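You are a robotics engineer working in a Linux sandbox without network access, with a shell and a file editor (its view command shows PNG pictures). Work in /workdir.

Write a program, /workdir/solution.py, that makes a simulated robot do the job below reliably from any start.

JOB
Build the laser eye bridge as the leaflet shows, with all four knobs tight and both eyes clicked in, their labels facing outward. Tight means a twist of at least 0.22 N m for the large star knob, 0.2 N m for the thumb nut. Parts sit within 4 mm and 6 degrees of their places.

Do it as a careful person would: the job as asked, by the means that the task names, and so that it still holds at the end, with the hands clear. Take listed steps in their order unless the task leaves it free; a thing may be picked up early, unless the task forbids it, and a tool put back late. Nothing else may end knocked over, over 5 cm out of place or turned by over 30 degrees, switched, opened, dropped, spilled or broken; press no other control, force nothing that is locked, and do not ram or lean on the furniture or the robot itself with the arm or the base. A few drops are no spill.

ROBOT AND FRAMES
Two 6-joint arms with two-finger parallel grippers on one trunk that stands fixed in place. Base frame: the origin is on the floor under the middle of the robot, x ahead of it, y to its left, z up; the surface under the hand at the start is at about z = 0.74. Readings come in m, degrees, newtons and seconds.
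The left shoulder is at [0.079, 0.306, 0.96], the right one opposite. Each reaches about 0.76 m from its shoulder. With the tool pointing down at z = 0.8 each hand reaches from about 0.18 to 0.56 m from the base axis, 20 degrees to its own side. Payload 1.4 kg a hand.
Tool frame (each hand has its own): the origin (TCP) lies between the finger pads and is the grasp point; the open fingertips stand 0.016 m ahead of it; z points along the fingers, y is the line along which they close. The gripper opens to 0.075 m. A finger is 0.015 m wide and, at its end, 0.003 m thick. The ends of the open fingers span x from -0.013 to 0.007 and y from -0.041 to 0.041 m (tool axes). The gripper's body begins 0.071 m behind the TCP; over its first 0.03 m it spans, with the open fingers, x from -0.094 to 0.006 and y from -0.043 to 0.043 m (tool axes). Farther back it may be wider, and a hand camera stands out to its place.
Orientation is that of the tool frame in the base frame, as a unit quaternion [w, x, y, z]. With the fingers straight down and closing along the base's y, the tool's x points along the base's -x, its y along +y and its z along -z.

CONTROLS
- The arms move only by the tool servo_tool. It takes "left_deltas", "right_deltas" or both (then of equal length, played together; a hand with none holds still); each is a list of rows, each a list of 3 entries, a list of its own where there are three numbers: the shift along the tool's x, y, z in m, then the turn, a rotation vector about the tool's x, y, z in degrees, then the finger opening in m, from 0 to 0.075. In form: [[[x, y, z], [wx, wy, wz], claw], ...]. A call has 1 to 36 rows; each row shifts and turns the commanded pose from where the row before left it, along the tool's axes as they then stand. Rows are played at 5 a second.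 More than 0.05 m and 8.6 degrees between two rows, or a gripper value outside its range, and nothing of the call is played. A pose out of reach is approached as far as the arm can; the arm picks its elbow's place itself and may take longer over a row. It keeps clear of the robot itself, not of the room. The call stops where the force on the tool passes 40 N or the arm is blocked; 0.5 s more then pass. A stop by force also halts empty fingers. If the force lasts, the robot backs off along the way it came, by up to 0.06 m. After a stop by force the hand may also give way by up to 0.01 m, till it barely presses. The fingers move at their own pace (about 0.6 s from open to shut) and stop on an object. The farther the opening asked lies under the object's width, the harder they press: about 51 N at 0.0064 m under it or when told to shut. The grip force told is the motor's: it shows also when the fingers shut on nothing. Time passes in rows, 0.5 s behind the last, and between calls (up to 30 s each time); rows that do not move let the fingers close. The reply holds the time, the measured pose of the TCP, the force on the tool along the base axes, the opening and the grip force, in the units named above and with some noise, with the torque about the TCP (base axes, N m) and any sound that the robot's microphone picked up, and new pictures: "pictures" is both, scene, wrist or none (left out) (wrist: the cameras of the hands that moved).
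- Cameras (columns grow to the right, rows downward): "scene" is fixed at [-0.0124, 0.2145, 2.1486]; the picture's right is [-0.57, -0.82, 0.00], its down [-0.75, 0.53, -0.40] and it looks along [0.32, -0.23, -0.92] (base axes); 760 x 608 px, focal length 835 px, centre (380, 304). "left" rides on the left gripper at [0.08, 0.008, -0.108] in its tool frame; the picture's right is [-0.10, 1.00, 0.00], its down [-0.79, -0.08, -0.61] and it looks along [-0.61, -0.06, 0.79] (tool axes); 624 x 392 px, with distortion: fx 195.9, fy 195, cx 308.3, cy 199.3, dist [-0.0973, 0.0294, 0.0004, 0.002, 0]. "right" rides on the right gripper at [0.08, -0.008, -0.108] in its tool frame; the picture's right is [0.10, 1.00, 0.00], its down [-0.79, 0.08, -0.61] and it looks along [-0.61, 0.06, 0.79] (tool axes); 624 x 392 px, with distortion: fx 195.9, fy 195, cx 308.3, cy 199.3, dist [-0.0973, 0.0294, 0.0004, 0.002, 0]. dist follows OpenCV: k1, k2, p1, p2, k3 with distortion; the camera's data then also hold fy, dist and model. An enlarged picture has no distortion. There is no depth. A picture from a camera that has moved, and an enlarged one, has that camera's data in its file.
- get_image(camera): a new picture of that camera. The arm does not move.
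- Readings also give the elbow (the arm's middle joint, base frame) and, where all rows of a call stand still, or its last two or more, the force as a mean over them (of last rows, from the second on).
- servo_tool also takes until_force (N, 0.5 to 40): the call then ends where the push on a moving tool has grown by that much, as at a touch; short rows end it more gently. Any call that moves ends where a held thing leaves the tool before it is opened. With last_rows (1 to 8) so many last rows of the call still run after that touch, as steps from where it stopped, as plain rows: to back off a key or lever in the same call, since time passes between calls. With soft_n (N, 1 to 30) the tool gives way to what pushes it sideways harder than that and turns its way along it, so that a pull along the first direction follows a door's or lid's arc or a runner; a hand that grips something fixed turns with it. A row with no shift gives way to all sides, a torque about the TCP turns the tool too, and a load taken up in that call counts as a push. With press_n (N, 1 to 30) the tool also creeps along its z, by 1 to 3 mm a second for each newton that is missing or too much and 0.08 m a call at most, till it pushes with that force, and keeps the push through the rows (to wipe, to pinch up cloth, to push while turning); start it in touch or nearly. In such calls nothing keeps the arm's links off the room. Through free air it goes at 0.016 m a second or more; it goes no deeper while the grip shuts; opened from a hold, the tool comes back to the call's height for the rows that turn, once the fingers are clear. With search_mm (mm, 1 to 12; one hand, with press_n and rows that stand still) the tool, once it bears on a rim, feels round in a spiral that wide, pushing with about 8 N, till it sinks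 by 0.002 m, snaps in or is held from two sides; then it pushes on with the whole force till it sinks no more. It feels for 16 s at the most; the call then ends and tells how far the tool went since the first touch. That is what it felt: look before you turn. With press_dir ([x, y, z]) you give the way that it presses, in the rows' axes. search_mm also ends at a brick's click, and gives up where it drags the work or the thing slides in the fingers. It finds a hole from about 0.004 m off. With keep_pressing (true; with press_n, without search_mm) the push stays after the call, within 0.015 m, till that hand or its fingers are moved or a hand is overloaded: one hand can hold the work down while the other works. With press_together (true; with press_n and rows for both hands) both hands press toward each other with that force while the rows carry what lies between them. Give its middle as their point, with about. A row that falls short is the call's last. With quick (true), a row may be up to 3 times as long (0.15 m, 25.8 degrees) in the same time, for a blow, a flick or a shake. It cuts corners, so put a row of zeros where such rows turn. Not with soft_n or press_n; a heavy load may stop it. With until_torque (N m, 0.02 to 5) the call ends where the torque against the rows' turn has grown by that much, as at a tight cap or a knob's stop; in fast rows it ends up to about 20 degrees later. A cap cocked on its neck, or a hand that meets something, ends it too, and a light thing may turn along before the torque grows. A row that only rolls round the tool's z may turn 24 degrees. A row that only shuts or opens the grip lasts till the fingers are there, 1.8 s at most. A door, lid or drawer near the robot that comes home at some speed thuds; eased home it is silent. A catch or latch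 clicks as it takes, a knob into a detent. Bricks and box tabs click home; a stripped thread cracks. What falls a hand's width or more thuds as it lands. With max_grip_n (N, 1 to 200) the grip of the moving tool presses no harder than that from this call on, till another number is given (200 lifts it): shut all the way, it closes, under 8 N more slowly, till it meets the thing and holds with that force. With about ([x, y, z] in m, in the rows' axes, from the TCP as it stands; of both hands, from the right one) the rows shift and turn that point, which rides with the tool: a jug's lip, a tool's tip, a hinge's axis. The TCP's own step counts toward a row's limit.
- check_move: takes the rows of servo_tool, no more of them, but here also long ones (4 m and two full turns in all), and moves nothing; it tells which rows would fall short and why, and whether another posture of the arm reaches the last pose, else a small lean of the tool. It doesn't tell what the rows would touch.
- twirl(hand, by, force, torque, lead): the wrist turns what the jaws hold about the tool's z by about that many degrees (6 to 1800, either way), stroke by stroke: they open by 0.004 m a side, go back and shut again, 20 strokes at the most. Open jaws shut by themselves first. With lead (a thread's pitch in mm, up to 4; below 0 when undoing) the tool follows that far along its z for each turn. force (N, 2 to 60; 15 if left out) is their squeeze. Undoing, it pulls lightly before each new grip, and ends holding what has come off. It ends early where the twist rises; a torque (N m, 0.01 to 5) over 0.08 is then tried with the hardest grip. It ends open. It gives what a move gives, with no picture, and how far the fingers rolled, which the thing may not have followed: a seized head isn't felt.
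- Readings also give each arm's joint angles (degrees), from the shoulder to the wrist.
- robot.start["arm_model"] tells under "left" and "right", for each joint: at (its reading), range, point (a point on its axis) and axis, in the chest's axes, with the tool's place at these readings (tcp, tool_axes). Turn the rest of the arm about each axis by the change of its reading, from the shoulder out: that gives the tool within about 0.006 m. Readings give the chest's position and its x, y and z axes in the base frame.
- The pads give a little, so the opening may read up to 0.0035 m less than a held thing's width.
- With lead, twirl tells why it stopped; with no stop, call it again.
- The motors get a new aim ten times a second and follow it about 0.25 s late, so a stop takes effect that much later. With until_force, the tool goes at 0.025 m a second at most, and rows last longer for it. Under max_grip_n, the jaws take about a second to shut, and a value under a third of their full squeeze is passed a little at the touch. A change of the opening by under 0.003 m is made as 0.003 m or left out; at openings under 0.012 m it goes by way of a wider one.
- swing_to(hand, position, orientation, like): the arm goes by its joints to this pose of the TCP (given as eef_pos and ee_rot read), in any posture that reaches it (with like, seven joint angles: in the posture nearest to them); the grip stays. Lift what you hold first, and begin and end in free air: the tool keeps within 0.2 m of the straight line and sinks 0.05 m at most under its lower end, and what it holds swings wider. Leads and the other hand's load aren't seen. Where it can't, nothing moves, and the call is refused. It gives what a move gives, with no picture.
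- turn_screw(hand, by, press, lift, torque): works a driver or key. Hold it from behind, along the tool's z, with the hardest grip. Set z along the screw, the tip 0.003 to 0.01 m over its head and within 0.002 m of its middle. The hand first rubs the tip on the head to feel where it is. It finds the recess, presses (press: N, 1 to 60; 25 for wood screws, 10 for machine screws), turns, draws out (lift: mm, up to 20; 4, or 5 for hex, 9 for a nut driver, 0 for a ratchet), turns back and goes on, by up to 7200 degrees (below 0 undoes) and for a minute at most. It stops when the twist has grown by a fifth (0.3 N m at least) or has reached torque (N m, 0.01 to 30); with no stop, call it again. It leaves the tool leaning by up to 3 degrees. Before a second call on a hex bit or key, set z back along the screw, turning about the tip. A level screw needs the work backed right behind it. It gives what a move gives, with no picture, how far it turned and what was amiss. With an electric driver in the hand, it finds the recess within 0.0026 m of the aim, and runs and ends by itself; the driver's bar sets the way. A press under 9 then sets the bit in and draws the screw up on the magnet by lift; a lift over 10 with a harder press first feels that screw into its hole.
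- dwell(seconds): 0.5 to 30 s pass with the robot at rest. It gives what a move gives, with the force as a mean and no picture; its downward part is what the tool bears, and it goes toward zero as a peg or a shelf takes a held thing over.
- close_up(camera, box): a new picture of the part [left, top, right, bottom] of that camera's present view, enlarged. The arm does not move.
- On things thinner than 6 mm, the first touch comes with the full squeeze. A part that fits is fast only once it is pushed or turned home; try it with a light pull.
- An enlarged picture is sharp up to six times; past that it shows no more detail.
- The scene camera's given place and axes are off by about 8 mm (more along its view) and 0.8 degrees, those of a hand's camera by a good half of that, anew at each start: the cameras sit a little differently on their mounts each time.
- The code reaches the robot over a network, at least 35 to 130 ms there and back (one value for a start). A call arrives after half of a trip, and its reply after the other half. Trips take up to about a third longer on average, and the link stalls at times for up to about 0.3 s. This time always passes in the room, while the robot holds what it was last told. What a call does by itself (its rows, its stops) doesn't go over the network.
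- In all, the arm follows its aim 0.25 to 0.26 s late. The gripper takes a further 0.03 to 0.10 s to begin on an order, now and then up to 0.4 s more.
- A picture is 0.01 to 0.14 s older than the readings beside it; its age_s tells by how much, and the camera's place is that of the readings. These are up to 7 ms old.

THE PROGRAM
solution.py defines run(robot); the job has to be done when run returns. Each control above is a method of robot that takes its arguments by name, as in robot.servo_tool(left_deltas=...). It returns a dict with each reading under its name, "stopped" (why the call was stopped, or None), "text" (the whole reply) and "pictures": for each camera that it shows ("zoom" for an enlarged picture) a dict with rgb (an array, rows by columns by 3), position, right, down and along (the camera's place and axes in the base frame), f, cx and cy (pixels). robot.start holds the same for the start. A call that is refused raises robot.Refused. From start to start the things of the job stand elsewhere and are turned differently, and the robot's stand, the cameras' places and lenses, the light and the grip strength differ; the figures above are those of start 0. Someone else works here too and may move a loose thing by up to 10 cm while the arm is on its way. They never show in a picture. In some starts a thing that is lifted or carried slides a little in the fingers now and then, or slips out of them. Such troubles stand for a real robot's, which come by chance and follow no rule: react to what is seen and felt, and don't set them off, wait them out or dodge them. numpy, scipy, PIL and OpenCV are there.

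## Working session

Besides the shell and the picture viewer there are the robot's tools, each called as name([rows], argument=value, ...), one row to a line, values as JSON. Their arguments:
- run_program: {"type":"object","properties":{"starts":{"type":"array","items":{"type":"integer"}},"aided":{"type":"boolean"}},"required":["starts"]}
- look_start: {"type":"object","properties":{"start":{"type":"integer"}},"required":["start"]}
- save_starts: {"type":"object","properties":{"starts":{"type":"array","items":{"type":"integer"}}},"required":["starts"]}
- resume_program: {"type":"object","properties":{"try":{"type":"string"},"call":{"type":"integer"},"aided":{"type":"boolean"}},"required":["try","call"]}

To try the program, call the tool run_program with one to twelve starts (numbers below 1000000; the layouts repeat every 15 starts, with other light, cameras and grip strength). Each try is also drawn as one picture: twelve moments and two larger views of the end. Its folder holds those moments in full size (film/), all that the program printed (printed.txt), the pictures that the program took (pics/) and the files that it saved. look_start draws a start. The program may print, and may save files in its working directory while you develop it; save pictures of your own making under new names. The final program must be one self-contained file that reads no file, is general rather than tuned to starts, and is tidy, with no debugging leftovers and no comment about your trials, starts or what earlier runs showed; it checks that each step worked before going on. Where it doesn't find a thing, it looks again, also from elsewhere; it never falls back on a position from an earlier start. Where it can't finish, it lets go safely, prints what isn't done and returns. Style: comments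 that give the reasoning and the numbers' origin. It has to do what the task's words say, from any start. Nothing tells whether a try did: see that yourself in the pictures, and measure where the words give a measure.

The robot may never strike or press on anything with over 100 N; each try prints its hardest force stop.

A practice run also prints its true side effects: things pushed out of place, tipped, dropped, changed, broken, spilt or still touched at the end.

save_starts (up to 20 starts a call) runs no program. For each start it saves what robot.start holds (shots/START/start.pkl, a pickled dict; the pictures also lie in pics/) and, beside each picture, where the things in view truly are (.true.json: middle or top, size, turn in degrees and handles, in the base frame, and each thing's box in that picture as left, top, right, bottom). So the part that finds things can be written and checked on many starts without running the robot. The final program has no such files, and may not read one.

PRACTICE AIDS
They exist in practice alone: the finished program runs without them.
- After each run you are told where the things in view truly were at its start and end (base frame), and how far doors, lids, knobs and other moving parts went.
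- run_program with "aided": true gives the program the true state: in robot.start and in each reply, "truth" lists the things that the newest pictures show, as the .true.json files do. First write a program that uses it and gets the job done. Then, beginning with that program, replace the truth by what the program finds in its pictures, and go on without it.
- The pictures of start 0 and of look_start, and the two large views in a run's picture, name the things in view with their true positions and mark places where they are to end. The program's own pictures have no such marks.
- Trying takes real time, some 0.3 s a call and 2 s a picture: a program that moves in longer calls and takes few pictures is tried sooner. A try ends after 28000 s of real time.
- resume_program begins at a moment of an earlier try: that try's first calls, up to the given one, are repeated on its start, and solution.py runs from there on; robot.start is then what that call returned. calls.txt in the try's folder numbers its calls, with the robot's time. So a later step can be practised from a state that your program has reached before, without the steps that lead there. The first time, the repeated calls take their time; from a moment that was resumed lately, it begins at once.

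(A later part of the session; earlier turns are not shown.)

```bash
cd /workdir; cat runs/003*/printed.txt | cut -c1-170 | grep -v '^right\|^chest' | head -88; head -5 runs/003*/calls.txt; ls runs/003*/pics; python3 -c "
import cv2,numpy as np,glob
ims=[cv2.imread(f) for f in sorted(glob.glob('runs/003*/pics/*zoom.png'))]
cv2.imwrite('v.png',np.vstack([np.hstack(ims[:2]),np.hstack(ims[2:])]))"
```

```text
z 0.8 [0.3011, 0.3927, 0.9665] [-0.005, -0.001, 1.0, 0.004] [-17.7, 6.6, 0.0, 100.9, 73.0, 90.6, -17.6] [0.5, 0.7, 0.1] [0.01, -0.01, -0.02] 0.0749 None 0.42
time_s: 0.8
left_eef_pos: [0.3011, 0.3927, 0.9665]
left_ee_rot: [-0.005, -0.001, 1.0, 0.004]
left_contact_force: [0.5, 0.7, 0.1]
left_mean force: [-0.37, 0.04, -0.28]
left_moment: [0.01, -0.01, -0.02]
left_width: 0.0749
left_finger_force: 0.0
left_joint angles: [-17.7, 6.6, 0.0, 100.9, 73.0, 90.6, -17.6]
left_elbow: [0.1079, 0.315, 1.222]
left joints allow a turn about the tool's z of: [100.0, -140.0]
z 1.5 [0.3011, 0.3927, 0.9665] [-0.005, -0.001, 1.0, 0.004] [-17.7, 6.6, 0.0, 100.9, 73.0, 90.6, -17.6] [0.2, 0.6, -0.4] [0.0, -0.03, -0.04] 0.0749 None 0.43
z5 3.1 [0.3011, 0.3927, 0.9665] [-0.005, -0.001, 1.0, 0.004] [-17.7, 6.6, 0.0, 100.9, 73.0, 90.6, -17.6] [0.3, 0.0, -0.2] [-0.01, -0.02, 0.05] 0.0749 None 0.74
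fwd 100 4.6 [0.4002, 0.3936, 0.967] [-0.001, 0.0, 1.0, 0.004] [-13.5, 27.9, 0.0, 72.6, 79.4, 90.5, -13.4] [-6.9, -1.2, -2.3] [0.05, -0.03, -0.07] 0.0749 None 0.79
z 5.4 [0.4003, 0.3939, 0.967] [-0.001, 0.0, 1.0, 0.004] [-13.5, 27.9, 0.0, 72.6, 79.4, 90.5, -13.5] [-4.3, -1.0, -1.6] [0.03, -0.04, -0.02] 0.0749 None 0.34
z5 6.9 [0.4003, 0.3939, 0.967] [-0.001, 0.0, 1.0, 0.004] [-13.5, 27.9, 0.0, 72.6, 79.4, 90.5, -13.5] [-4.8, -0.4, -2.0] [0.01, -0.02, -0.02] 0.0749 None 0.83
fwd 1 7.7 [0.4016, 0.394, 0.9677] [-0.002, 0.0, 1.0, 0.004] [-13.5, 28.3, 0.0, 72.0, 79.8, 90.5, -13.5] [-4.4, -0.4, -1.7] [0.0, -0.04, 0.02] 0.0749 None 0.39
fwd 1 8.4 [0.4023, 0.3942, 0.9672] [-0.002, 0.0, 1.0, 0.004] [-13.5, 28.5, 0.0, 71.7, 79.8, 90.5, -13.5] [-4.2, -0.3, -1.3] [0.0, -0.07, -0.04] 0.0749 None 0.38
fwd 1 9.2 [0.4033, 0.3945, 0.9666] [-0.002, 0.0, 1.0, 0.004] [-13.5, 28.8, 0.0, 71.5, 79.8, 90.5, -13.5] [-4.7, 0.0, -2.3] [0.0, -0.06, 0.0] 0.0749 None 0.37
fwd 1 10.0 [0.404, 0.3947, 0.9674] [-0.002, 0.0, 1.0, 0.004] [-13.5, 29.0, 0.0, 71.0, 80.1, 90.5, -13.5] [-4.4, -0.6, -1.6] [-0.01, -0.04, -0.07] 0.0749 None 0.37
fwd 1 10.7 [0.4052, 0.3947, 0.9669] [-0.001, 0.0, 1.0, 0.004] [-13.5, 29.2, 0.0, 70.7, 80.1, 90.5, -13.5] [-4.7, -1.5, -1.6] [0.0, -0.03, -0.01] 0.0749 None 0.35
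fwd 1 11.5 [0.4067, 0.3946, 0.9666] [-0.002, 0.0, 1.0, 0.004] [-13.4, 29.6, 0.0, 70.1, 80.3, 90.5, -13.4] [-5.2, -0.5, -2.1] [0.01, -0.01, -0.02] 0.0749 None 0.57
fwd 1 12.2 [0.4068, 0.3946, 0.9667] [-0.002, 0.0, 1.0, 0.004] [-13.4, 29.6, 0.0, 70.1, 80.2, 90.5, -13.4] [-5.1, 0.1, -1.8] [-0.01, -0.03, -0.02] 0.0749 None 0.34
fwd 1 13.0 [0.4083, 0.3945, 0.9676] [-0.002, 0.0, 1.0, 0.004] [-13.3, 30.1, 0.0, 69.3, 80.7, 90.5, -13.3] [-3.5, -1.7, -2.4] [0.01, -0.05, -0.04] 0.0749 None 0.36
back 1 13.7 [0.4086, 0.3944, 0.9678] [-0.001, 0.0, 1.0, 0.004] [-13.3, 30.1, 0.0, 69.3, 80.6, 90.5, -13.3] [1.9, 1.2, 1.6] [-0.01, -0.01, -0.02] 0.0749 None 0.37
back 1 14.5 [0.4085, 0.3945, 0.9677] [-0.001, 0.0, 1.0, 0.004] [-13.3, 30.1, 0.0, 69.3, 80.6, 90.5, -13.3] [0.5, 0.5, 0.1] [0.01, -0.03, 0.0] 0.0749 None 0.39
back 1 15.2 [0.4063, 0.3939, 0.9644] [-0.007, 0.0, 1.0, 0.003] [-13.3, 30.1, 0.0, 70.1, 80.4, 90.5, -13.3] [1.4, 1.3, 1.3] [-0.02, 0.01, -0.01] 0.0749 None 0.42
back 1 16.0 [0.4061, 0.3941, 0.9645] [-0.007, 0.0, 1.0, 0.003] [-13.4, 30.1, 0.0, 70.1, 80.5, 90.5, -13.3] [1.3, 1.3, 0.8] [0.0, 0.01, 0.0] 0.0749 None 0.4
back 1 16.8 [0.4042, 0.3937, 0.9628] [-0.01, 0.0, 1.0, 0.003] [-13.4, 30.0, 0.0, 70.7, 80.4, 90.5, -13.3] [6.4, 1.8, 1.9] [0.0, 0.07, -0.02] 0.0749 None 0.63
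back 1 17.5 [0.4034, 0.3936, 0.961] [-0.012, 0.0, 1.0, 0.002] [-13.4, 30.0, 0.0, 71.1, 80.2, 90.5, -13.3] [4.5, 1.5, 1.8] [0.02, 0.04, -0.01] 0.0749 None 0.38
back 1 18.2 [0.4028, 0.3938, 0.9617] [-0.012, 0.0, 1.0, 0.002] [-13.4, 29.8, 0.0, 71.3, 80.2, 90.5, -13.3] [4.5, 1.0, 1.2] [-0.01, 0.06, -0.04] 0.0749 None 0.38
back 1 19.0 [0.4018, 0.3934, 0.9624] [-0.011, 0.0, 1.0, 0.003] [-13.4, 29.5, 0.0, 71.7, 80.1, 90.5, -13.3] [7.4, 1.8, 1.7] [0.02, 0.01, -0.01] 0.0749 None 0.36
back 1 19.8 [0.4004, 0.3934, 0.9624] [-0.011, -0.001, 1.0, 0.002] [-13.4, 29.1, 0.0, 72.1, 80.0, 90.5, -13.4] [6.6, 1.0, 1.2] [-0.01, 0.03, 0.0] 0.0749 None 0.4
back 1 20.5 [0.4, 0.393, 0.9621] [-0.011, -0.001, 1.0, 0.002] [-13.4, 29.0, 0.0, 72.3, 79.9, 90.5, -13.3] [4.4, 1.0, 1.1] [0.0, 0.04, -0.02] 0.0749 None 0.39
back 1 21.3 [0.3986, 0.3931, 0.9618] [-0.011, -0.001, 1.0, 0.002] [-13.4, 28.7, 0.0, 72.8, 79.7, 90.5, -13.4] [4.4, 1.7, 0.9] [0.0, 0.06, 0.02] 0.0749 None 0.4
back 1 22.0 [0.3971, 0.3929, 0.9616] [-0.012, -0.001, 1.0, 0.002] [-13.5, 28.4, 0.0, 73.4, 79.4, 90.5, -13.4] [5.1, -0.4, 0.8] [-0.02, 0.06, 0.0] 0.0749 None 0.55
y 1 22.8 [0.3967, 0.3932, 0.9615] [-0.012, -0.002, 1.0, 0.002] [-13.5, 28.4, 0.0, 73.4, 79.5, 90.5, -13.4] [1.4, 0.5, -0.6] [0.03, 0.02, 0.04] 0.0749 None 0.34
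y 1 23.6 [0.3968, 0.3939, 0.9617] [-0.012, -0.002, 1.0, 0.002] [-13.6, 28.4, 0.0, 73.4, 79.5, 90.5, -13.4] [4.4, 0.4, 1.6] [0.01, 0.01, 0.08] 0.0749 None 0.37
y 1 24.3 [0.3967, 0.3941, 0.9617] [-0.012, -0.002, 1.0, 0.002] [-13.7, 28.4, 0.0, 73.4, 79.5, 90.5, -13.5] [2.3, -0.3, -1.1] [0.03, 0.04, 0.03] 0.0749 None 0.36
y 1 25.1 [0.3962, 0.3954, 0.9615] [-0.012, -0.002, 1.0, 0.002] [-13.9, 28.4, 0.0, 73.4, 79.5, 90.5, -13.7] [0.8, -0.4, -0.6] [0.0, 0.0, 0.03] 0.0749 None 0.36
y 1 25.8 [0.3964, 0.3958, 0.9617] [-0.012, -0.002, 1.0, 0.002] [-13.9, 28.4, 0.0, 73.3, 79.5, 90.6, -13.7] [-0.7, -0.3, -1.4] [0.01, -0.03, 0.06] 0.0749 None 0.35
y 1 26.6 [0.3965, 0.3974, 0.9622] [-0.011, -0.002, 1.0, 0.003] [-14.1, 28.4, 0.0, 73.2, 79.6, 90.6, -13.9] [-5.8, -1.8, -2.5] [0.02, -0.03, 0.06] 0.0749 None 0.36
y 1 27.3 [0.3966, 0.3982, 0.9624] [-0.01, -0.002, 1.0, 0.003] [-14.2, 28.4, 0.0, 73.2, 79.5, 90.6, -14.0] [-1.2, -0.3, -1.0] [-0.01, 0.0, 0.0] 0.0749 None 0.66
y 1 28.1 [0.3964, 0.399, 0.9623] [-0.01, -0.002, 1.0, 0.003] [-14.4, 28.4, 0.0, 73.2, 79.5, 90.6, -14.2] [-1.9, -0.4, -1.6] [-0.01, 0.01, 0.02] 0.0749 None 0.42
y -1 28.8 [0.3964, 0.3987, 0.9624] [-0.01, -0.002, 1.0, 0.003] [-14.3, 28.4, 0.0, 73.2, 79.5, 90.6, -14.2] [-2.0, -1.8, -1.4] [-0.02, -0.01, 0.05] 0.0749 None 0.39
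y -1 29.6 [0.3966, 0.3984, 0.9622] [-0.01, -0.001, 1.0, 0.003] [-14.3, 28.4, 0.0, 73.2, 79.5, 90.6, -14.1] [0.3, 0.3, -0.6] [0.0, 0.0, 0.02] 0.0749 None 0.4
y -1 30.4 [0.3968, 0.3978, 0.9624] [-0.011, 0.0, 1.0, 0.003] [-14.2, 28.4, 0.0, 73.2, 79.5, 90.6, -14.1] [0.9, -0.1, 0.1] [-0.01, 0.0, -0.01] 0.0749 None 0.37
y -1 31.1 [0.3969, 0.3974, 0.9624] [-0.011, 0.0, 1.0, 0.003] [-14.1, 28.4, 0.0, 73.2, 79.5, 90.6, -14.1] [0.5, 1.2, -0.1] [0.03, -0.02, -0.04] 0.0749 None 0.36
y -1 31.9 [0.3971, 0.3972, 0.9625] [-0.011, 0.0, 1.0, 0.003] [-14.1, 28.4, 0.0, 73.2, 79.5, 90.5, -14.1] [2.0, 0.9, 0.1] [0.01, 0.02, -0.06] 0.0749 None 0.35
y -1 32.6 [0.397, 0.3962, 0.9622] [-0.011, 0.0, 1.0, 0.003] [-14.0, 28.4, 0.0, 73.2, 79.5, 90.5, -14.0] [4.6, 1.5, 1.6] [0.01, 0.0, -0.04] 0.0749 None 0.55
y -1 33.4 [0.3972, 0.3948, 0.9624] [-0.011, 0.0, 1.0, 0.003] [-13.7, 28.4, 0.0, 73.3, 79.5, 90.5, -13.8] [3.7, 1.7, 1.1] [0.0, 0.02, -0.08] 0.0749 None 0.35
y -1 34.1 [0.3971, 0.3943, 0.9624] [-0.011, 0.0, 1.0, 0.003] [-13.7, 28.3, 0.0, 73.3, 79.4, 90.5, -13.7] [8.4, 2.7, 2.4] [-0.04, 0.03, -0.04] 0.0749 None 0.35
y -1 34.9 [0.3973, 0.3931, 0.962] [-0.011, 0.0, 1.0, 0.002] [-13.5, 28.4, 0.0, 73.4, 79.4, 90.5, -13.5] [3.5, 1.6, 0.5] [-0.03, 0.04, -0.03] 0.0749 None 0.36
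y -1 35.6 [0.3968, 0.3925, 0.9616] [-0.011, 0.0, 1.0, 0.002] [-13.4, 28.2, 0.0, 73.6, 79.4, 90.5, -13.4] [4.6, 1.8, 0.5] [0.02, -0.02, -0.02] 0.0749 None 0.35
y -1 36.4 [0.3972, 0.3914, 0.9616] [-0.011, 0.0, 1.0, 0.002] [-13.2, 28.3, 0.0, 73.6, 79.4, 90.5, -13.3] [3.7, 1.6, 0.9] [-0.02, 0.04, -0.05] 0.0749 None 0.39
y -1 37.1 [0.3976, 0.39, 0.9616] [-0.011, 0.0, 1.0, 0.002] [-13.1, 28.3, 0.0, 73.6, 79.4, 90.5, -13.1] [4.2, 1.3, 1.4] [-0.02, -0.01, -0.04] 0.0749 None 0.34
down 1 37.9 [0.3973, 0.3905, 0.9604] [-0.012, 0.0, 1.0, 0.002] [-13.1, 28.3, 0.0, 73.9, 79.1, 90.5, -13.1] [4.5, 0.6, 1.0] [-0.06, 0.03, -0.03] 0.0749 None 0.46
down 1 38.6 [0.3972, 0.3904, 0.9605] [-0.012, 0.0, 1.0, 0.002] [-13.1, 28.3, 0.0, 73.9, 79.1, 90.5, -13.1] [3.6, 1.3, 1.3] [-0.04, 0.02, -0.03] 0.0749 None 0.3
down 1 39.4 [0.3969, 0.3901, 0.9593] [-0.012, 0.0, 1.0, 0.002] [-13.1, 28.3, 0.0, 74.2, 78.9, 90.5, -13.1] [4.7, 1.0, 1.4] [-0.01, 0.06, -0.05] 0.0749 None 0.31
down 1 40.1 [0.3967, 0.3901, 0.9574] [-0.012, 0.0, 1.0, 0.002] [-13.1, 28.2, 0.0, 74.6, 78.5, 90.5, -13.1] [4.6, 2.0, 1.1] [0.0, 0.04, -0.05] 0.0749 None 0.31
down 1 40.9 [0.3967, 0.3901, 0.9568] [-0.012, 0.0, 1.0, 0.002] [-13.1, 28.2, 0.0, 74.9, 78.3, 90.5, -13.1] [3.8, 1.7, 0.9] [0.02, 0.06, -0.02] 0.0749 None 0.31
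down 1 41.6 [0.3968, 0.3903, 0.9557] [-0.012, 0.0, 1.0, 0.002] [-13.1, 28.2, 0.0, 75.0, 78.1, 90.5, -13.1] [4.4, 1.7, 2.2] [0.0, 0.03, 0.0] 0.0749 None 0.32
down 1 42.4 [0.3973, 0.3902, 0.9551] [-0.011, 0.0, 1.0, 0.002] [-13.1, 28.2, 0.0, 75.2, 77.9, 90.5, -13.1] [4.8, 1.7, 2.3] [-0.03, 0.02, -0.03] 0.0749 None 0.31
down 1 43.1 [0.3971, 0.3903, 0.954] [-0.012, 0.0, 1.0, 0.002] [-13.1, 28.2, 0.0, 75.5, 77.6, 90.5, -13.1] [3.9, 0.9, 1.3] [-0.01, -0.01, -0.04] 0.0749 None 0.48
up 1 43.9 [0.3969, 0.3903, 0.954] [-0.012, 0.0, 1.0, 0.002] [-13.1, 28.2, 0.0, 75.5, 77.6, 90.5, -13.1] [4.1, 1.3, 0.9] [0.0, 0.03, -0.04] 0.0749 None 0.31
up 1 44.7 [0.3968, 0.3902, 0.9541] [-0.012, 0.0, 1.0, 0.002] [-13.1, 28.2, 0.0, 75.5, 77.7, 90.5, -13.1] [2.7, 0.5, 0.0] [0.02, -0.03, -0.03] 0.0749 None 0.32
up 1 45.4 [0.3965, 0.3902, 0.9541] [-0.013, 0.0, 1.0, 0.002] [-13.1, 28.2, 0.0, 75.5, 77.8, 90.5, -13.1] [2.4, 1.3, -0.7] [0.0, -0.02, -0.06] 0.0749 None 0.32
up 1 46.2 [0.3968, 0.3901, 0.9555] [-0.012, 0.0, 1.0, 0.002] [-13.1, 28.2, 0.0, 75.1, 78.0, 90.5, -13.1] [0.3, -0.1, -0.9] [-0.01, -0.03, -0.05] 0.0749 None 0.31
up 1 46.9 [0.3965, 0.3901, 0.956] [-0.012, 0.0, 1.0, 0.002] [-13.1, 28.1, 0.0, 75.1, 78.1, 90.5, -13.1] [-1.1, 0.9, -2.3] [0.02, -0.06, -0.01] 0.0749 None 0.31
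up 1 47.7 [0.3963, 0.3901, 0.957] [-0.013, 0.0, 1.0, 0.002] [-13.1, 28.1, 0.0, 74.9, 78.4, 90.5, -13.1] [-0.7, -0.9, -1.8] [-0.02, -0.05, 0.01] 0.0749 None 0.31
up 1 48.4 [0.3968, 0.3901, 0.9588] [-0.012, 0.0, 1.0, 0.002] [-13.1, 28.1, 0.0, 74.5, 78.6, 90.5, -13.1] [-0.4, 0.3, -2.2] [0.04, -0.07, -0.03] 0.0749 None 0.48
up 1 49.2 [0.3966, 0.39, 0.959] [-0.012, 0.0, 1.0, 0.002] [-13.1, 28.1, 0.0, 74.5, 78.7, 90.5, -13.1] [1.7, 0.9, -1.2] [0.02, 0.0, -0.05] 0.0749 None 0.31
up 1 49.9 [0.3962, 0.3901, 0.9601] [-0.012, 0.0, 1.0, 0.002] [-13.1, 28.1, 0.0, 74.2, 79.1, 90.5, -13.1] [0.0, 0.2, -2.3] [-0.03, -0.01, 0.0] 0.0749 None 0.31
up 1 50.7 [0.3968, 0.39, 0.9624] [-0.012, 0.0, 1.0, 0.003] [-13.1, 28.1, 0.0, 73.7, 79.4, 90.5, -13.1] [-1.0, 0.1, -1.9] [0.0, -0.02, -0.01] 0.0749 None 0.32
up 1 51.4 [0.3962, 0.3899, 0.9629] [-0.013, 0.0, 1.0, 0.002] [-13.1, 28.1, 0.0, 73.6, 79.7, 90.5, -13.1] [-1.4, 0.5, -1.8] [0.01, -0.02, -0.07] 0.0749 None 0.37
up 1 52.2 [0.3961, 0.3899, 0.9631] [-0.013, 0.0, 1.0, 0.002] [-13.1, 28.1, 0.0, 73.5, 79.8, 90.5, -13.1] [-4.2, -0.5, -2.4] [0.04, -0.04, -0.03] 0.0749 None 0.32
roll 1 52.9 [0.3965, 0.3904, 0.9649] [-0.012, 0.005, 1.0, 0.002] [-13.1, 28.1, 0.0, 73.2, 80.0, 90.5, -13.7] [0.1, 1.2, -2.0] [0.03, -0.03, 0.04] 0.0749 None 0.34
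roll 1 53.7 [0.3968, 0.3902, 0.9649] [-0.012, 0.012, 1.0, 0.002] [-13.0, 28.1, 0.0, 73.2, 80.0, 90.5, -14.3] [-0.7, -0.7, -1.9] [0.01, -0.02, 0.11] 0.0749 None 0.47
roll 1 54.4 [0.3968, 0.3905, 0.9649] [-0.012, 0.021, 1.0, 0.002] [-12.9, 28.1, 0.0, 73.2, 80.0, 90.5, -15.2] [0.4, 0.1, -1.9] [0.01, -0.02, 0.02] 0.0749 None 0.32
roll 1 55.2 [0.3969, 0.3904, 0.9646] [-0.012, 0.029, 1.0, 0.002] [-12.8, 28.1, 0.0, 73.2, 80.0, 90.5, -16.0] [1.7, 1.1, -0.1] [0.01, 0.0, 0.04] 0.0749 None 0.32
roll 1 55.9 [0.3972, 0.3902, 0.9646] [-0.012, 0.037, 0.999, 0.001] [-12.6, 28.1, 0.0, 73.2, 80.0, 90.5, -16.9] [2.2, 1.1, 0.5] [0.0, 0.0, 0.03] 0.0749 None 0.33
roll 1 56.7 [0.3974, 0.3898, 0.9646] [-0.012, 0.045, 0.999, 0.001] [-12.5, 28.1, 0.0, 73.2, 80.0, 90.5, -17.7] [2.0, 1.6, 0.7] [0.01, -0.06, 0.04] 0.0749 None 0.33
z36 64.5 [0.3974, 0.3898, 0.9646] [-0.012, 0.045, 0.999, 0.001] [-12.5, 28.1, 0.0, 73.2, 80.0, 90.5, -17.7] [2.8, 0.4, -0.5] [0.02, -0.03, -0.02] 0.0749 None 2.67
left hand would fall short: row 1 (row 1: joint 4 at its end (1 is at the shoulder); short by 0.248 m and 0.0 degrees; no clear posture reaches the last pose from here)
w 65.3 [0.3974, 0.3898, 0.9646] [-0.012, 0.045, 0.999, 0.001] [-12.5, 28.1, 0.0, 73.2, 80.0, 90.5, -17.7] [3.4, 1.1, -0.7] [0.01, 0.0, 0.02] 0.0749 None 0.76
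2.31 times; it has an f, cx and cy of its own (388, 624, 3) 0.3943641185760498 ['stopped', 'text', '2.31 times; it has an f, cx and cy of its own', 'pictures']
w 66.3 [0.3974, 0.3899, 0.9651] [-0.011, 0.045, 0.999, 0.001] [-12.5, 28.0, 0.0, 73.2, 80.0, 90.5, -17.7] [2.1, 1.9, 0.4] [-0.01, 0.0, 0.03] 0.04 None 0.78
1 0.8 s servo_tool
2 1.5 s servo_tool
3 3.1 s servo_tool
4 4.6 s servo_tool
5 5.4 s servo_tool
000_left.json
000_left.png
000_right.json
000_right.png
000_scene.json
000_scene.png
086_left.json
086_left.png
087_zoom.json
087_zoom.png
088_left.json
088_left.png
089_zoom.json
089_zoom.png
090_left.json
090_left.png
091_zoom.json
091_zoom.png
092_left.json
092_left.png
093_zoom.json
093_zoom.png
```

View /workdir/v.png

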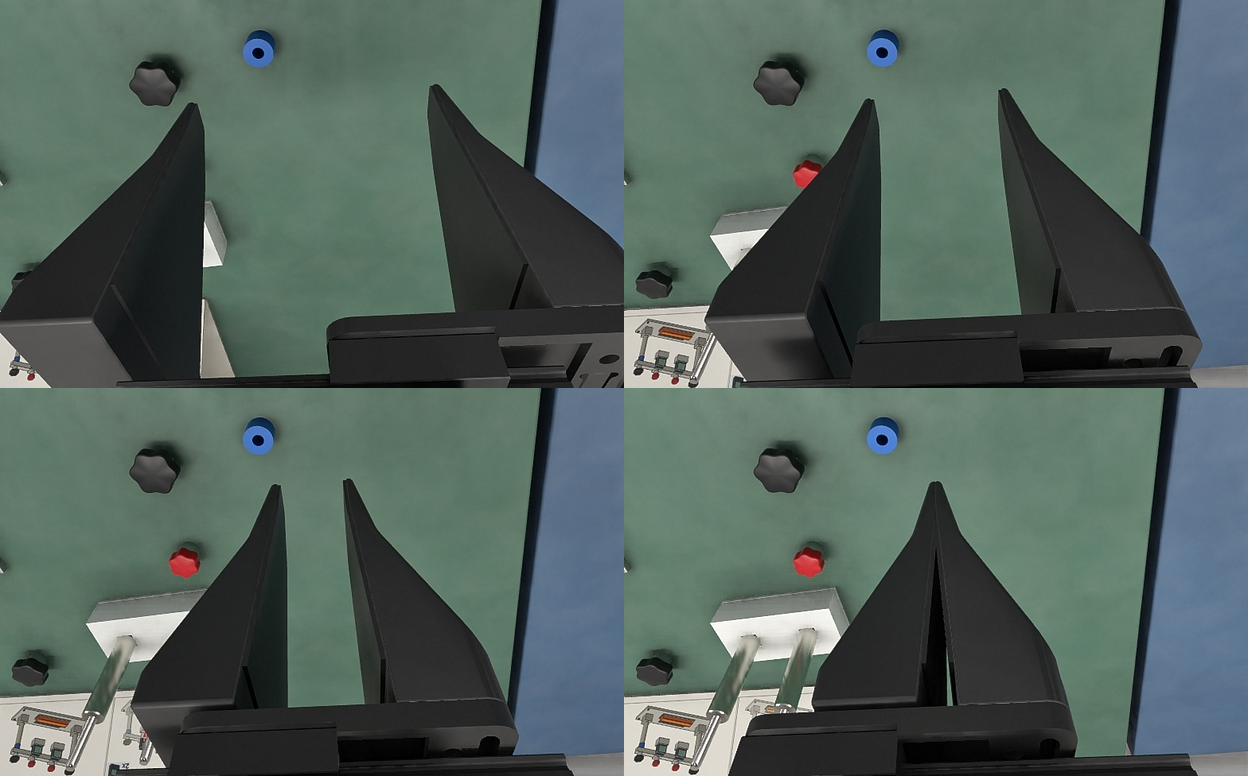

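```bash
cd /workdir
cat > dev/kin.py <<'E'
import numpy as np
from scipy.spatial.transform import Rotation as Rot
D=np.pi/180
SH={'left':np.array([0.06,0.3,0.96]),'right':np.array([0.06,-0.3,0.96])}
SGN={'left':np.array([-1,1,1,1,-1,-1.]),'right':np.array([1,1,1,1,1,1.])}
def rx(a):
    c,s=np.cos(a),np.sin(a);return np.array([[1,0,0],[0,c,-s],[0,s,c]])
def ry(a):
    c,s=np.cos(a),np.sin(a);return np.array([[c,0,s],[0,1,0],[-s,0,c]])
def rz(a):
    c,s=np.cos(a),np.sin(a);return np.array([[c,-s,0],[s,c,0],[0,0,1]])
def canon(h,j):
    j=np.array(j,float)[[0,1,3,4,5,6]].copy();j[4]-=90
    return j*SGN[h]*D
def fk(h,q):
    R=rz(q[0]);p=SH[h]+R@[0.02,0,0]
    R=R@ry(q[1]);p=p+R@[0,0,0.264]
    R=R@ry(q[2]);p=p+R@[-0.06,0,0.245]
    R=R@ry(q[3]);p=p+R@[0,0,0.074]
    R=R@rx(q[4])@rz(q[5]);p=p+R@[0.044,0,0.1663]
    T=np.eye(4);T[:3,:3]=R;T[:3,3]=p;return T
def ik(h,T):
    R=T[:3,:3];W=T[:3,3]-R@[0.044,0,0.1663]-SH[h]
    q1=np.arctan2(W[1],W[0]);M=rz(-q1)@R
    s=np.arctan2(M[0,2],M[2,2])%(2*np.pi);q5=-np.arcsin(M[1,2]);q6=np.arctan2(M[1,0],M[1,1])
    r=np.hypot(W[0],W[1])-0.02-0.074*np.sin(s);z=W[2]-0.074*np.cos(s)
    a,b=0.264,np.hypot(.06,.245);c=(r*r+z*z-a*a-b*b)/(2*a*b)
    if abs(c)>1: return None
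    e=np.arccos(c);q2=np.arctan2(r,z)-np.arctan2(b*np.sin(e),a+b*np.cos(e));q3=e+np.arctan2(.06,.245)
    q=np.array([q1,q2,q3,s-q2-q3,q5,q6])
    if np.any(np.abs(q[3:])>np.array([86,86,116])*D) or q[2]>173*D or q[1]>116*D: return None
    return q
if __name__=='__main__':
    import pickle
    for i in range(0,15,2):
        p=pickle.load(open('shots/%d/start.pkl'%i,'rb'))
        for h in SH:
            m=p['arm_model'][h];q=canon(h,m['at']);T=fk(h,q)
            print(h,np.round((T[:3,3]-np.array(m['tcp'])-[0,0,.96])*1000,2),np.round(Rot.from_matrix(T[:3,:3].T@np.array(m['tool_axes']).T).as_rotvec()/D,2),np.abs(ik(h,T)-q).max().round(5),end=' ')
            c=p['pictures'][h];C=np.array([c['right'],c['down'],c['along']]).T
            print(np.round(T[:3,:3].T@(c['position']-T[:3,3]),4),np.round((T[:3,:3].T@C).T.ravel(),4))
E
python3 dev/kin.py
```

```text
left [ 0.04 -0.03 -0.03] [ 0. -0.  0.] 0.0 [ 0.0806  0.0076 -0.1087] [-0.0975  0.9952 -0.0018 -0.7869 -0.0782 -0.612  -0.6092 -0.0582  0.7909]
right [-0.08 -0.   -0.03] [-0.   -0.01  0.01] 0.0 [ 0.0795 -0.0072 -0.1085] [ 0.0969  0.9952 -0.0018 -0.787   0.0755 -0.6123 -0.6093  0.0608  0.7907]
left [ 0.06 -0.03  0.03] [ 0.    0.01 -0.  ] 0.0 [ 0.0807  0.0076 -0.1086] [-0.0979  0.9952 -0.0014 -0.7871 -0.0783 -0.6116 -0.6088 -0.0588  0.7912]
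right [-0.06  0.04 -0.  ] [ 0. -0. -0.] 0.0 [ 0.0795 -0.0074 -0.1085] [ 0.0972  0.9952 -0.0012 -0.7873  0.0762 -0.6119 -0.6088  0.0605  0.791 ]
left [-0.01  0.04 -0.04] [-0.  0. -0.] 0.0 [ 0.0807  0.0076 -0.1086] [-9.810e-02  9.951e-01  9.000e-04 -7.867e-01 -7.700e-02 -6.125e-01
 -6.095e-01 -6.090e-02  7.905e-01]
right [-0.03 -0.04 -0.03] [ 0.   -0.01  0.  ] 0.0 [ 0.0795 -0.0076 -0.1086] [ 0.0968  0.9953  0.0012 -0.7869  0.0774 -0.6123 -0.6095  0.0584  0.7906]
left [ 0.02  0.06 -0.03] [0. 0. 0.] 0.0 [ 0.0807  0.0078 -0.1086] [-9.890e-02  9.951e-01 -3.000e-04 -7.864e-01 -7.830e-02 -6.127e-01
 -6.096e-01 -6.040e-02  7.903e-01]
right [ 0.03  0.05 -0.03] [ 0.   -0.01 -0.  ] 0.0 [ 0.0794 -0.0074 -0.1088] [ 9.580e-02  9.954e-01 -3.000e-04 -7.865e-01  7.550e-02 -6.129e-01
 -6.100e-01  5.910e-02  7.902e-01]
left [-0.04 -0.01  0.01] [-0.  0. -0.] 0.0 [ 0.0806  0.0077 -0.1085] [-9.750e-02  9.952e-01  3.000e-04 -7.872e-01 -7.700e-02 -6.119e-01
 -6.090e-01 -5.980e-02  7.910e-01]
right [-0.01  0.06 -0.04] [-0. -0.  0.] 0.0 [ 0.0793 -0.0075 -0.1085] [ 9.750e-02  9.952e-01 -2.000e-04 -7.873e-01  7.700e-02 -6.119e-01
 -6.090e-01  5.980e-02  7.909e-01]
left [0.02 0.06 0.02] [-0.  0. -0.] 0.0 [ 0.0807  0.0077 -0.1086] [-0.0972  0.9953 -0.0017 -0.7864 -0.0778 -0.6129 -0.61   -0.0582  0.7902]
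right [ 0.   -0.04  0.03] [ 0. -0. -0.] 0.0 [ 0.0794 -0.0073 -0.1086] [ 0.0977  0.9953 -0.0018 -0.7864  0.0762 -0.613  -0.6099  0.0614  0.7901]
left [ 0.03  0.04 -0.03] [-0.    0.    0.01] 0.0 [ 0.0807  0.0077 -0.1086] [-9.700e-02  9.953e-01  3.000e-04 -7.859e-01 -7.640e-02 -6.137e-01
 -6.107e-01 -5.970e-02  7.896e-01]
right [-0.06 -0.02 -0.02] [-0.01 -0.01  0.  ] 0.0 [ 0.0792 -0.0073 -0.1086] [ 9.840e-02  9.952e-01  8.000e-04 -7.855e-01  7.820e-02 -6.140e-01
 -6.111e-01  5.980e-02  7.893e-01]
left [-0.02 -0.01  0.02] [0. 0. 0.] 0.0 [ 0.0807  0.0078 -0.1086] [-9.800e-02  9.951e-01  9.000e-04 -7.859e-01 -7.690e-02 -6.135e-01
 -6.104e-01 -6.080e-02  7.897e-01]
right [-0.03 -0.02 -0.02] [ 0.    0.01 -0.01] 0.0 [ 0.0794 -0.0077 -0.1087] [ 0.0969  0.9953  0.0013 -0.7859  0.0773 -0.6134 -0.6107  0.0584  0.7898]
```

```bash
cd /workdir; cat > dev/exp1.py <<'E'
import pickle,cv2
LOG=[]
def inv(T):
    o=np.eye(4);o[:3,:3]=T[:3,:3].T;o[:3,3]=-T[:3,:3].T@T[:3,3];return o
def pose(r,h):
    q=r[h+'_ee_rot'];T=np.eye(4);T[:3,:3]=Rot.from_quat([q[1],q[2],q[3],q[0]]).as_matrix();T[:3,3]=r[h+'_eef_pos'];return T
def tool(az,th,roll=0):
    return rz(az*D)@ry(np.pi-th*D)@rz(roll*D)
class X:
    def __init__(s,robot):
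        s.rb=robot;s.r=robot.start;s.cmd={h:pose(s.r,h) for h in SH};s.w={h:0.075 for h in SH}
    def go(s,h,T):
        q0=ik(h,s.cmd[h]);q1=ik(h,T)
        if q1 is None: return False
        if q0 is None: q0=canon(h,s.r[h+'_joint angles'])
        n=int(np.ceil(max(np.abs(q1-q0).max()/D/5,np.linalg.norm(T[:3,3]-s.cmd[h][:3,3])/0.03,1)))
        while True:
            Ts=[s.cmd[h]]+[fk(h,q0+(q1-q0)*(i+1)/n) for i in range(n)]
            ds=[inv(a)@b for a,b in zip(Ts,Ts[1:])]
            rows=[[d[:3,3].tolist(),(Rot.from_matrix(d[:3,:3]).as_rotvec()/D).tolist(),s.w[h]] for d in ds]
            if max(np.linalg.norm(r[0]) for r in rows)<.045 and max(np.linalg.norm(r[1]) for r in rows)<8: break
            n+=2
        rows+=[[[0,0,0],[0,0,0],s.w[h]]]*2
        for i in range(0,len(rows),36):
            s.r=s.rb.servo_tool(**{h+'_deltas':rows[i:i+36]})
            if s.r['stopped']: print('STOP',s.r['stopped'])
        s.cmd[h]=T;return True
    def log(s,tag,h,p):
        d={k:v for k,v in p.items() if k!='rgb'};d['png']=cv2.imencode('.png',p['rgb'][:,:,::-1])[1]
        d.update(tag=tag,h=h,r={k:v for k,v in s.r.items() if k not in('pictures','text','arm_model')},cmd={k:v.copy() for k,v in s.cmd.items()});LOG.append(d)
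    def shot(s,h,tag):
        p=s.rb.get_image(camera=h)['pictures'][h];s.log(tag,h,p);return p
    def zoom(s,h,p,P,rad,tag):
        C=np.array([p['right'],p['down'],p['along']]);v=C@(np.array(P)-p['position'])
        x=v[:2]/v[2];k=p.get('dist',np.zeros(5));r2=x@x;x=x*(1+k[0]*r2+k[1]*r2*r2)
        u=x*p['f']+[p['cx'],p['cy']];H,W=p['rgb'].shape[:2];a=max(rad/v[2]*p['f'],H/12);b=a*W/H
        box=[int(max(0,u[0]-b)),int(max(0,u[1]-a)),int(min(W,u[0]+b)),int(min(H,u[1]+a))]
        try: z=s.rb.close_up(camera=h,box=box)['pictures']['zoom'];s.log(tag,h,z)
        except s.rb.Refused as e: print('ref',box,e)
def aim(P,az,th,roll,x,z):
    T=np.eye(4);T[:3,:3]=tool(az,th,roll);T[:3,3]=np.array(P)-T[:3,:3]@[x,0,z];return T
def safe(T):
    pts=np.array([[0,0,.016],[.08,0,-.108],[-.094,.04,-.07],[-.094,-.04,-.07]])@T[:3,:3].T+T[:3,3]
    return pts[:,2].min()>0.825 and pts[:,0].max()<0.585 and (pts[1,0]>0.25 or pts[1,2]>0.95) and T[0,3]>0.24
def run(robot):
    x=X(robot);rng=np.random.default_rng(0)
    park={'left':aim([0.25,0.5,0.95],30,10,0,0,0),'right':aim([0.25,-0.55,0.95],-30,10,0,0,0)}
    B=np.array([0.49,-0.085,0.75])
    for h in SH: x.go(h,park[h])
    sc=x.shot('scene','scene')
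    for t in robot.start['truth']: x.zoom('scene',sc,t['centre'],max(t['size'])*.45,'s_'+t['name'])
    for dy in(-.11,0,.11): x.zoom('scene',sc,B+[0,dy,0],.03,'s_base')
    for h in SH:
        n=0;sg=1 if h=='left' else -1;L=[]
        while len(L)<22:
            T=aim(B+[0,rng.uniform(-.06,.06),0],-sg*rng.uniform(-40,90),rng.uniform(-10,45),rng.uniform(-25,25),rng.uniform(-.03,.04),rng.uniform(.09,.26))
            if safe(T) and ik(h,T) is not None and T[2,3]>.86: L.append(T)
        for T in L:
            x.go(h,T);p=x.shot(h,'cal');x.zoom(h,p,B,.11,'calz')
        for t in robot.start['truth']:
            if sg*t['centre'][1]<0 or t['centre'] not in([.31,-.345,.769],[.45,-.437,.748],[.461,.251,.753],[.309,.096,.753],[.414,-.272,.748],[.31,.256,.749],[.558,-.557,.748]): continue
            for az in(-100,-50,0,50,100):
                for th in(30,20,10,0):
                    T=aim(t['centre'],az,th,0,-0.0,.115)
                    if safe(T) and ik(h,T) is not None:
                        x.go(h,T);p=x.shot(h,'w_'+t['name']);x.zoom(h,p,t['centre'],max(t['size'])*.5+.012,'z_'+t['name']);break
        x.go(h,park[h])
    pickle.dump(LOG,open('log.pkl','wb'))
E
cat > dev/mk.sh <<'E'
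#!/bin/bash
cd /workdir; (sed '/^if __name__/,$d' dev/kin.py; cat "$@") > solution.py
E
chmod +x dev/mk.sh; dev/mk.sh dev/exp1.py
```

```text
(no output)
```

run_program(starts=[0], aided=true)

```text
start 0: the program ran to its end; ended at 313 s after 251 calls; force stops 0; side effects: none; picture: runs/004_start0/film.png
truly, at the start (base frame, m): cross bar middle [0.665, -0.28, 0.754], turned -100.0 degrees; bridge post middle [0.63, 0.22, 0.823], turned -90.0 degrees; height spacer middle [0.45, 0.337, 0.749], turned -55.0 degrees; sensor hanger middle [0.31, -0.345, 0.769], turned -74.0 degrees; bridge post middle [0.63, 0.16, 0.823], turned -90.0 degrees; height spacer middle [0.31, 0.256, 0.749], turned -21.0 degrees; sensor hanger middle [0.319, -0.466, 0.769], turned -38.0 degrees; reflector strip middle [0.45, -0.437, 0.748], turned -104.0 degrees; large star knob middle [0.672, 0.023, 0.753], turned 63.0 degrees; thumb nut middle [0.553, 0.244, 0.753], turned -95.0 degrees; laser eye middle [0.558, -0.557, 0.748], turned -10.0 degrees; large star knob middle [0.461, 0.251, 0.753], turned 108.0 degrees; thumb nut middle [0.309, 0.096, 0.753], turned -121.0 degrees; laser eye middle [0.414, -0.272, 0.748], turned -101.0 degrees
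truly, at the end (base frame, m): cross bar middle [0.665, -0.28, 0.754], turned -100.0 degrees; bridge post middle [0.63, 0.22, 0.823], turned -90.0 degrees; height spacer middle [0.45, 0.337, 0.749], turned -55.0 degrees; sensor hanger middle [0.31, -0.345, 0.769], turned -74.0 degrees; bridge post middle [0.63, 0.16, 0.823], turned -90.0 degrees; height spacer middle [0.31, 0.256, 0.749], turned -21.0 degrees; sensor hanger middle [0.319, -0.466, 0.769], turned -38.0 degrees; reflector strip middle [0.45, -0.437, 0.748], turned -104.0 degrees; large star knob middle [0.672, 0.023, 0.753], turned 63.0 degrees; thumb nut middle [0.553, 0.244, 0.753], turned -95.0 degrees; laser eye middle [0.558, -0.557, 0.748], turned -10.0 degrees; large star knob middle [0.461, 0.251, 0.753], turned 108.0 degrees; thumb nut middle [0.309, 0.096, 0.753], turned -121.0 degrees; laser eye middle [0.414, -0.272, 0.748], turned -101.0 degrees
```

```bash
cd /workdir; cat > dev/u.py <<'E'
import pickle,cv2,numpy as np
def load(run):
    import glob
    L=pickle.load(open(glob.glob('/workdir/runs/%03d_*/log.pkl'%run)[0],'rb'))
    for d in L:
        if 'png' in d: d['rgb']=cv2.imdecode(d['png'],1)[:,:,::-1].copy()
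    return L
def sheet(ims,cols,size=(480,320),out='/workdir/v.png',labels=None,rgb=True):
    t=[]
    for i,im in enumerate(ims):
        s=min(size[0]/im.shape[1],size[1]/im.shape[0]);im=cv2.resize(im,None,fx=s,fy=s,interpolation=cv2.INTER_AREA if s<1 else cv2.INTER_CUBIC)
        c=np.zeros((size[1],size[0],3),np.uint8);im=im[:size[1],:size[0]];c[:im.shape[0],:im.shape[1]]=im[:,:,::-1] if rgb else im
        if labels is not None: cv2.putText(c,str(labels[i]),(4,16),0,0.55,(0,255,255),1,cv2.LINE_AA)
        t.append(c)
    while len(t)%cols: t.append(np.zeros_like(t[0]))
    cv2.imwrite(out,np.vstack([np.hstack(t[i:i+cols]) for i in range(0,len(t),cols)]))
E
cd dev; python3 -c "
from u import *
L=load(4)
I=[i for i,d in enumerate(L) if d['tag'] in('z_laser eye','z_sensor hanger')]
sheet([L[i]['rgb'] for i in I],3,(560,352),labels=I)
I=[i for i,d in enumerate(L) if d['tag'][:2]=='z_' and i not in I]
sheet([L[i]['rgb'] for i in I],5,(380,240),'../v1.png',labels=I)
"
```

```text
(no output)
```

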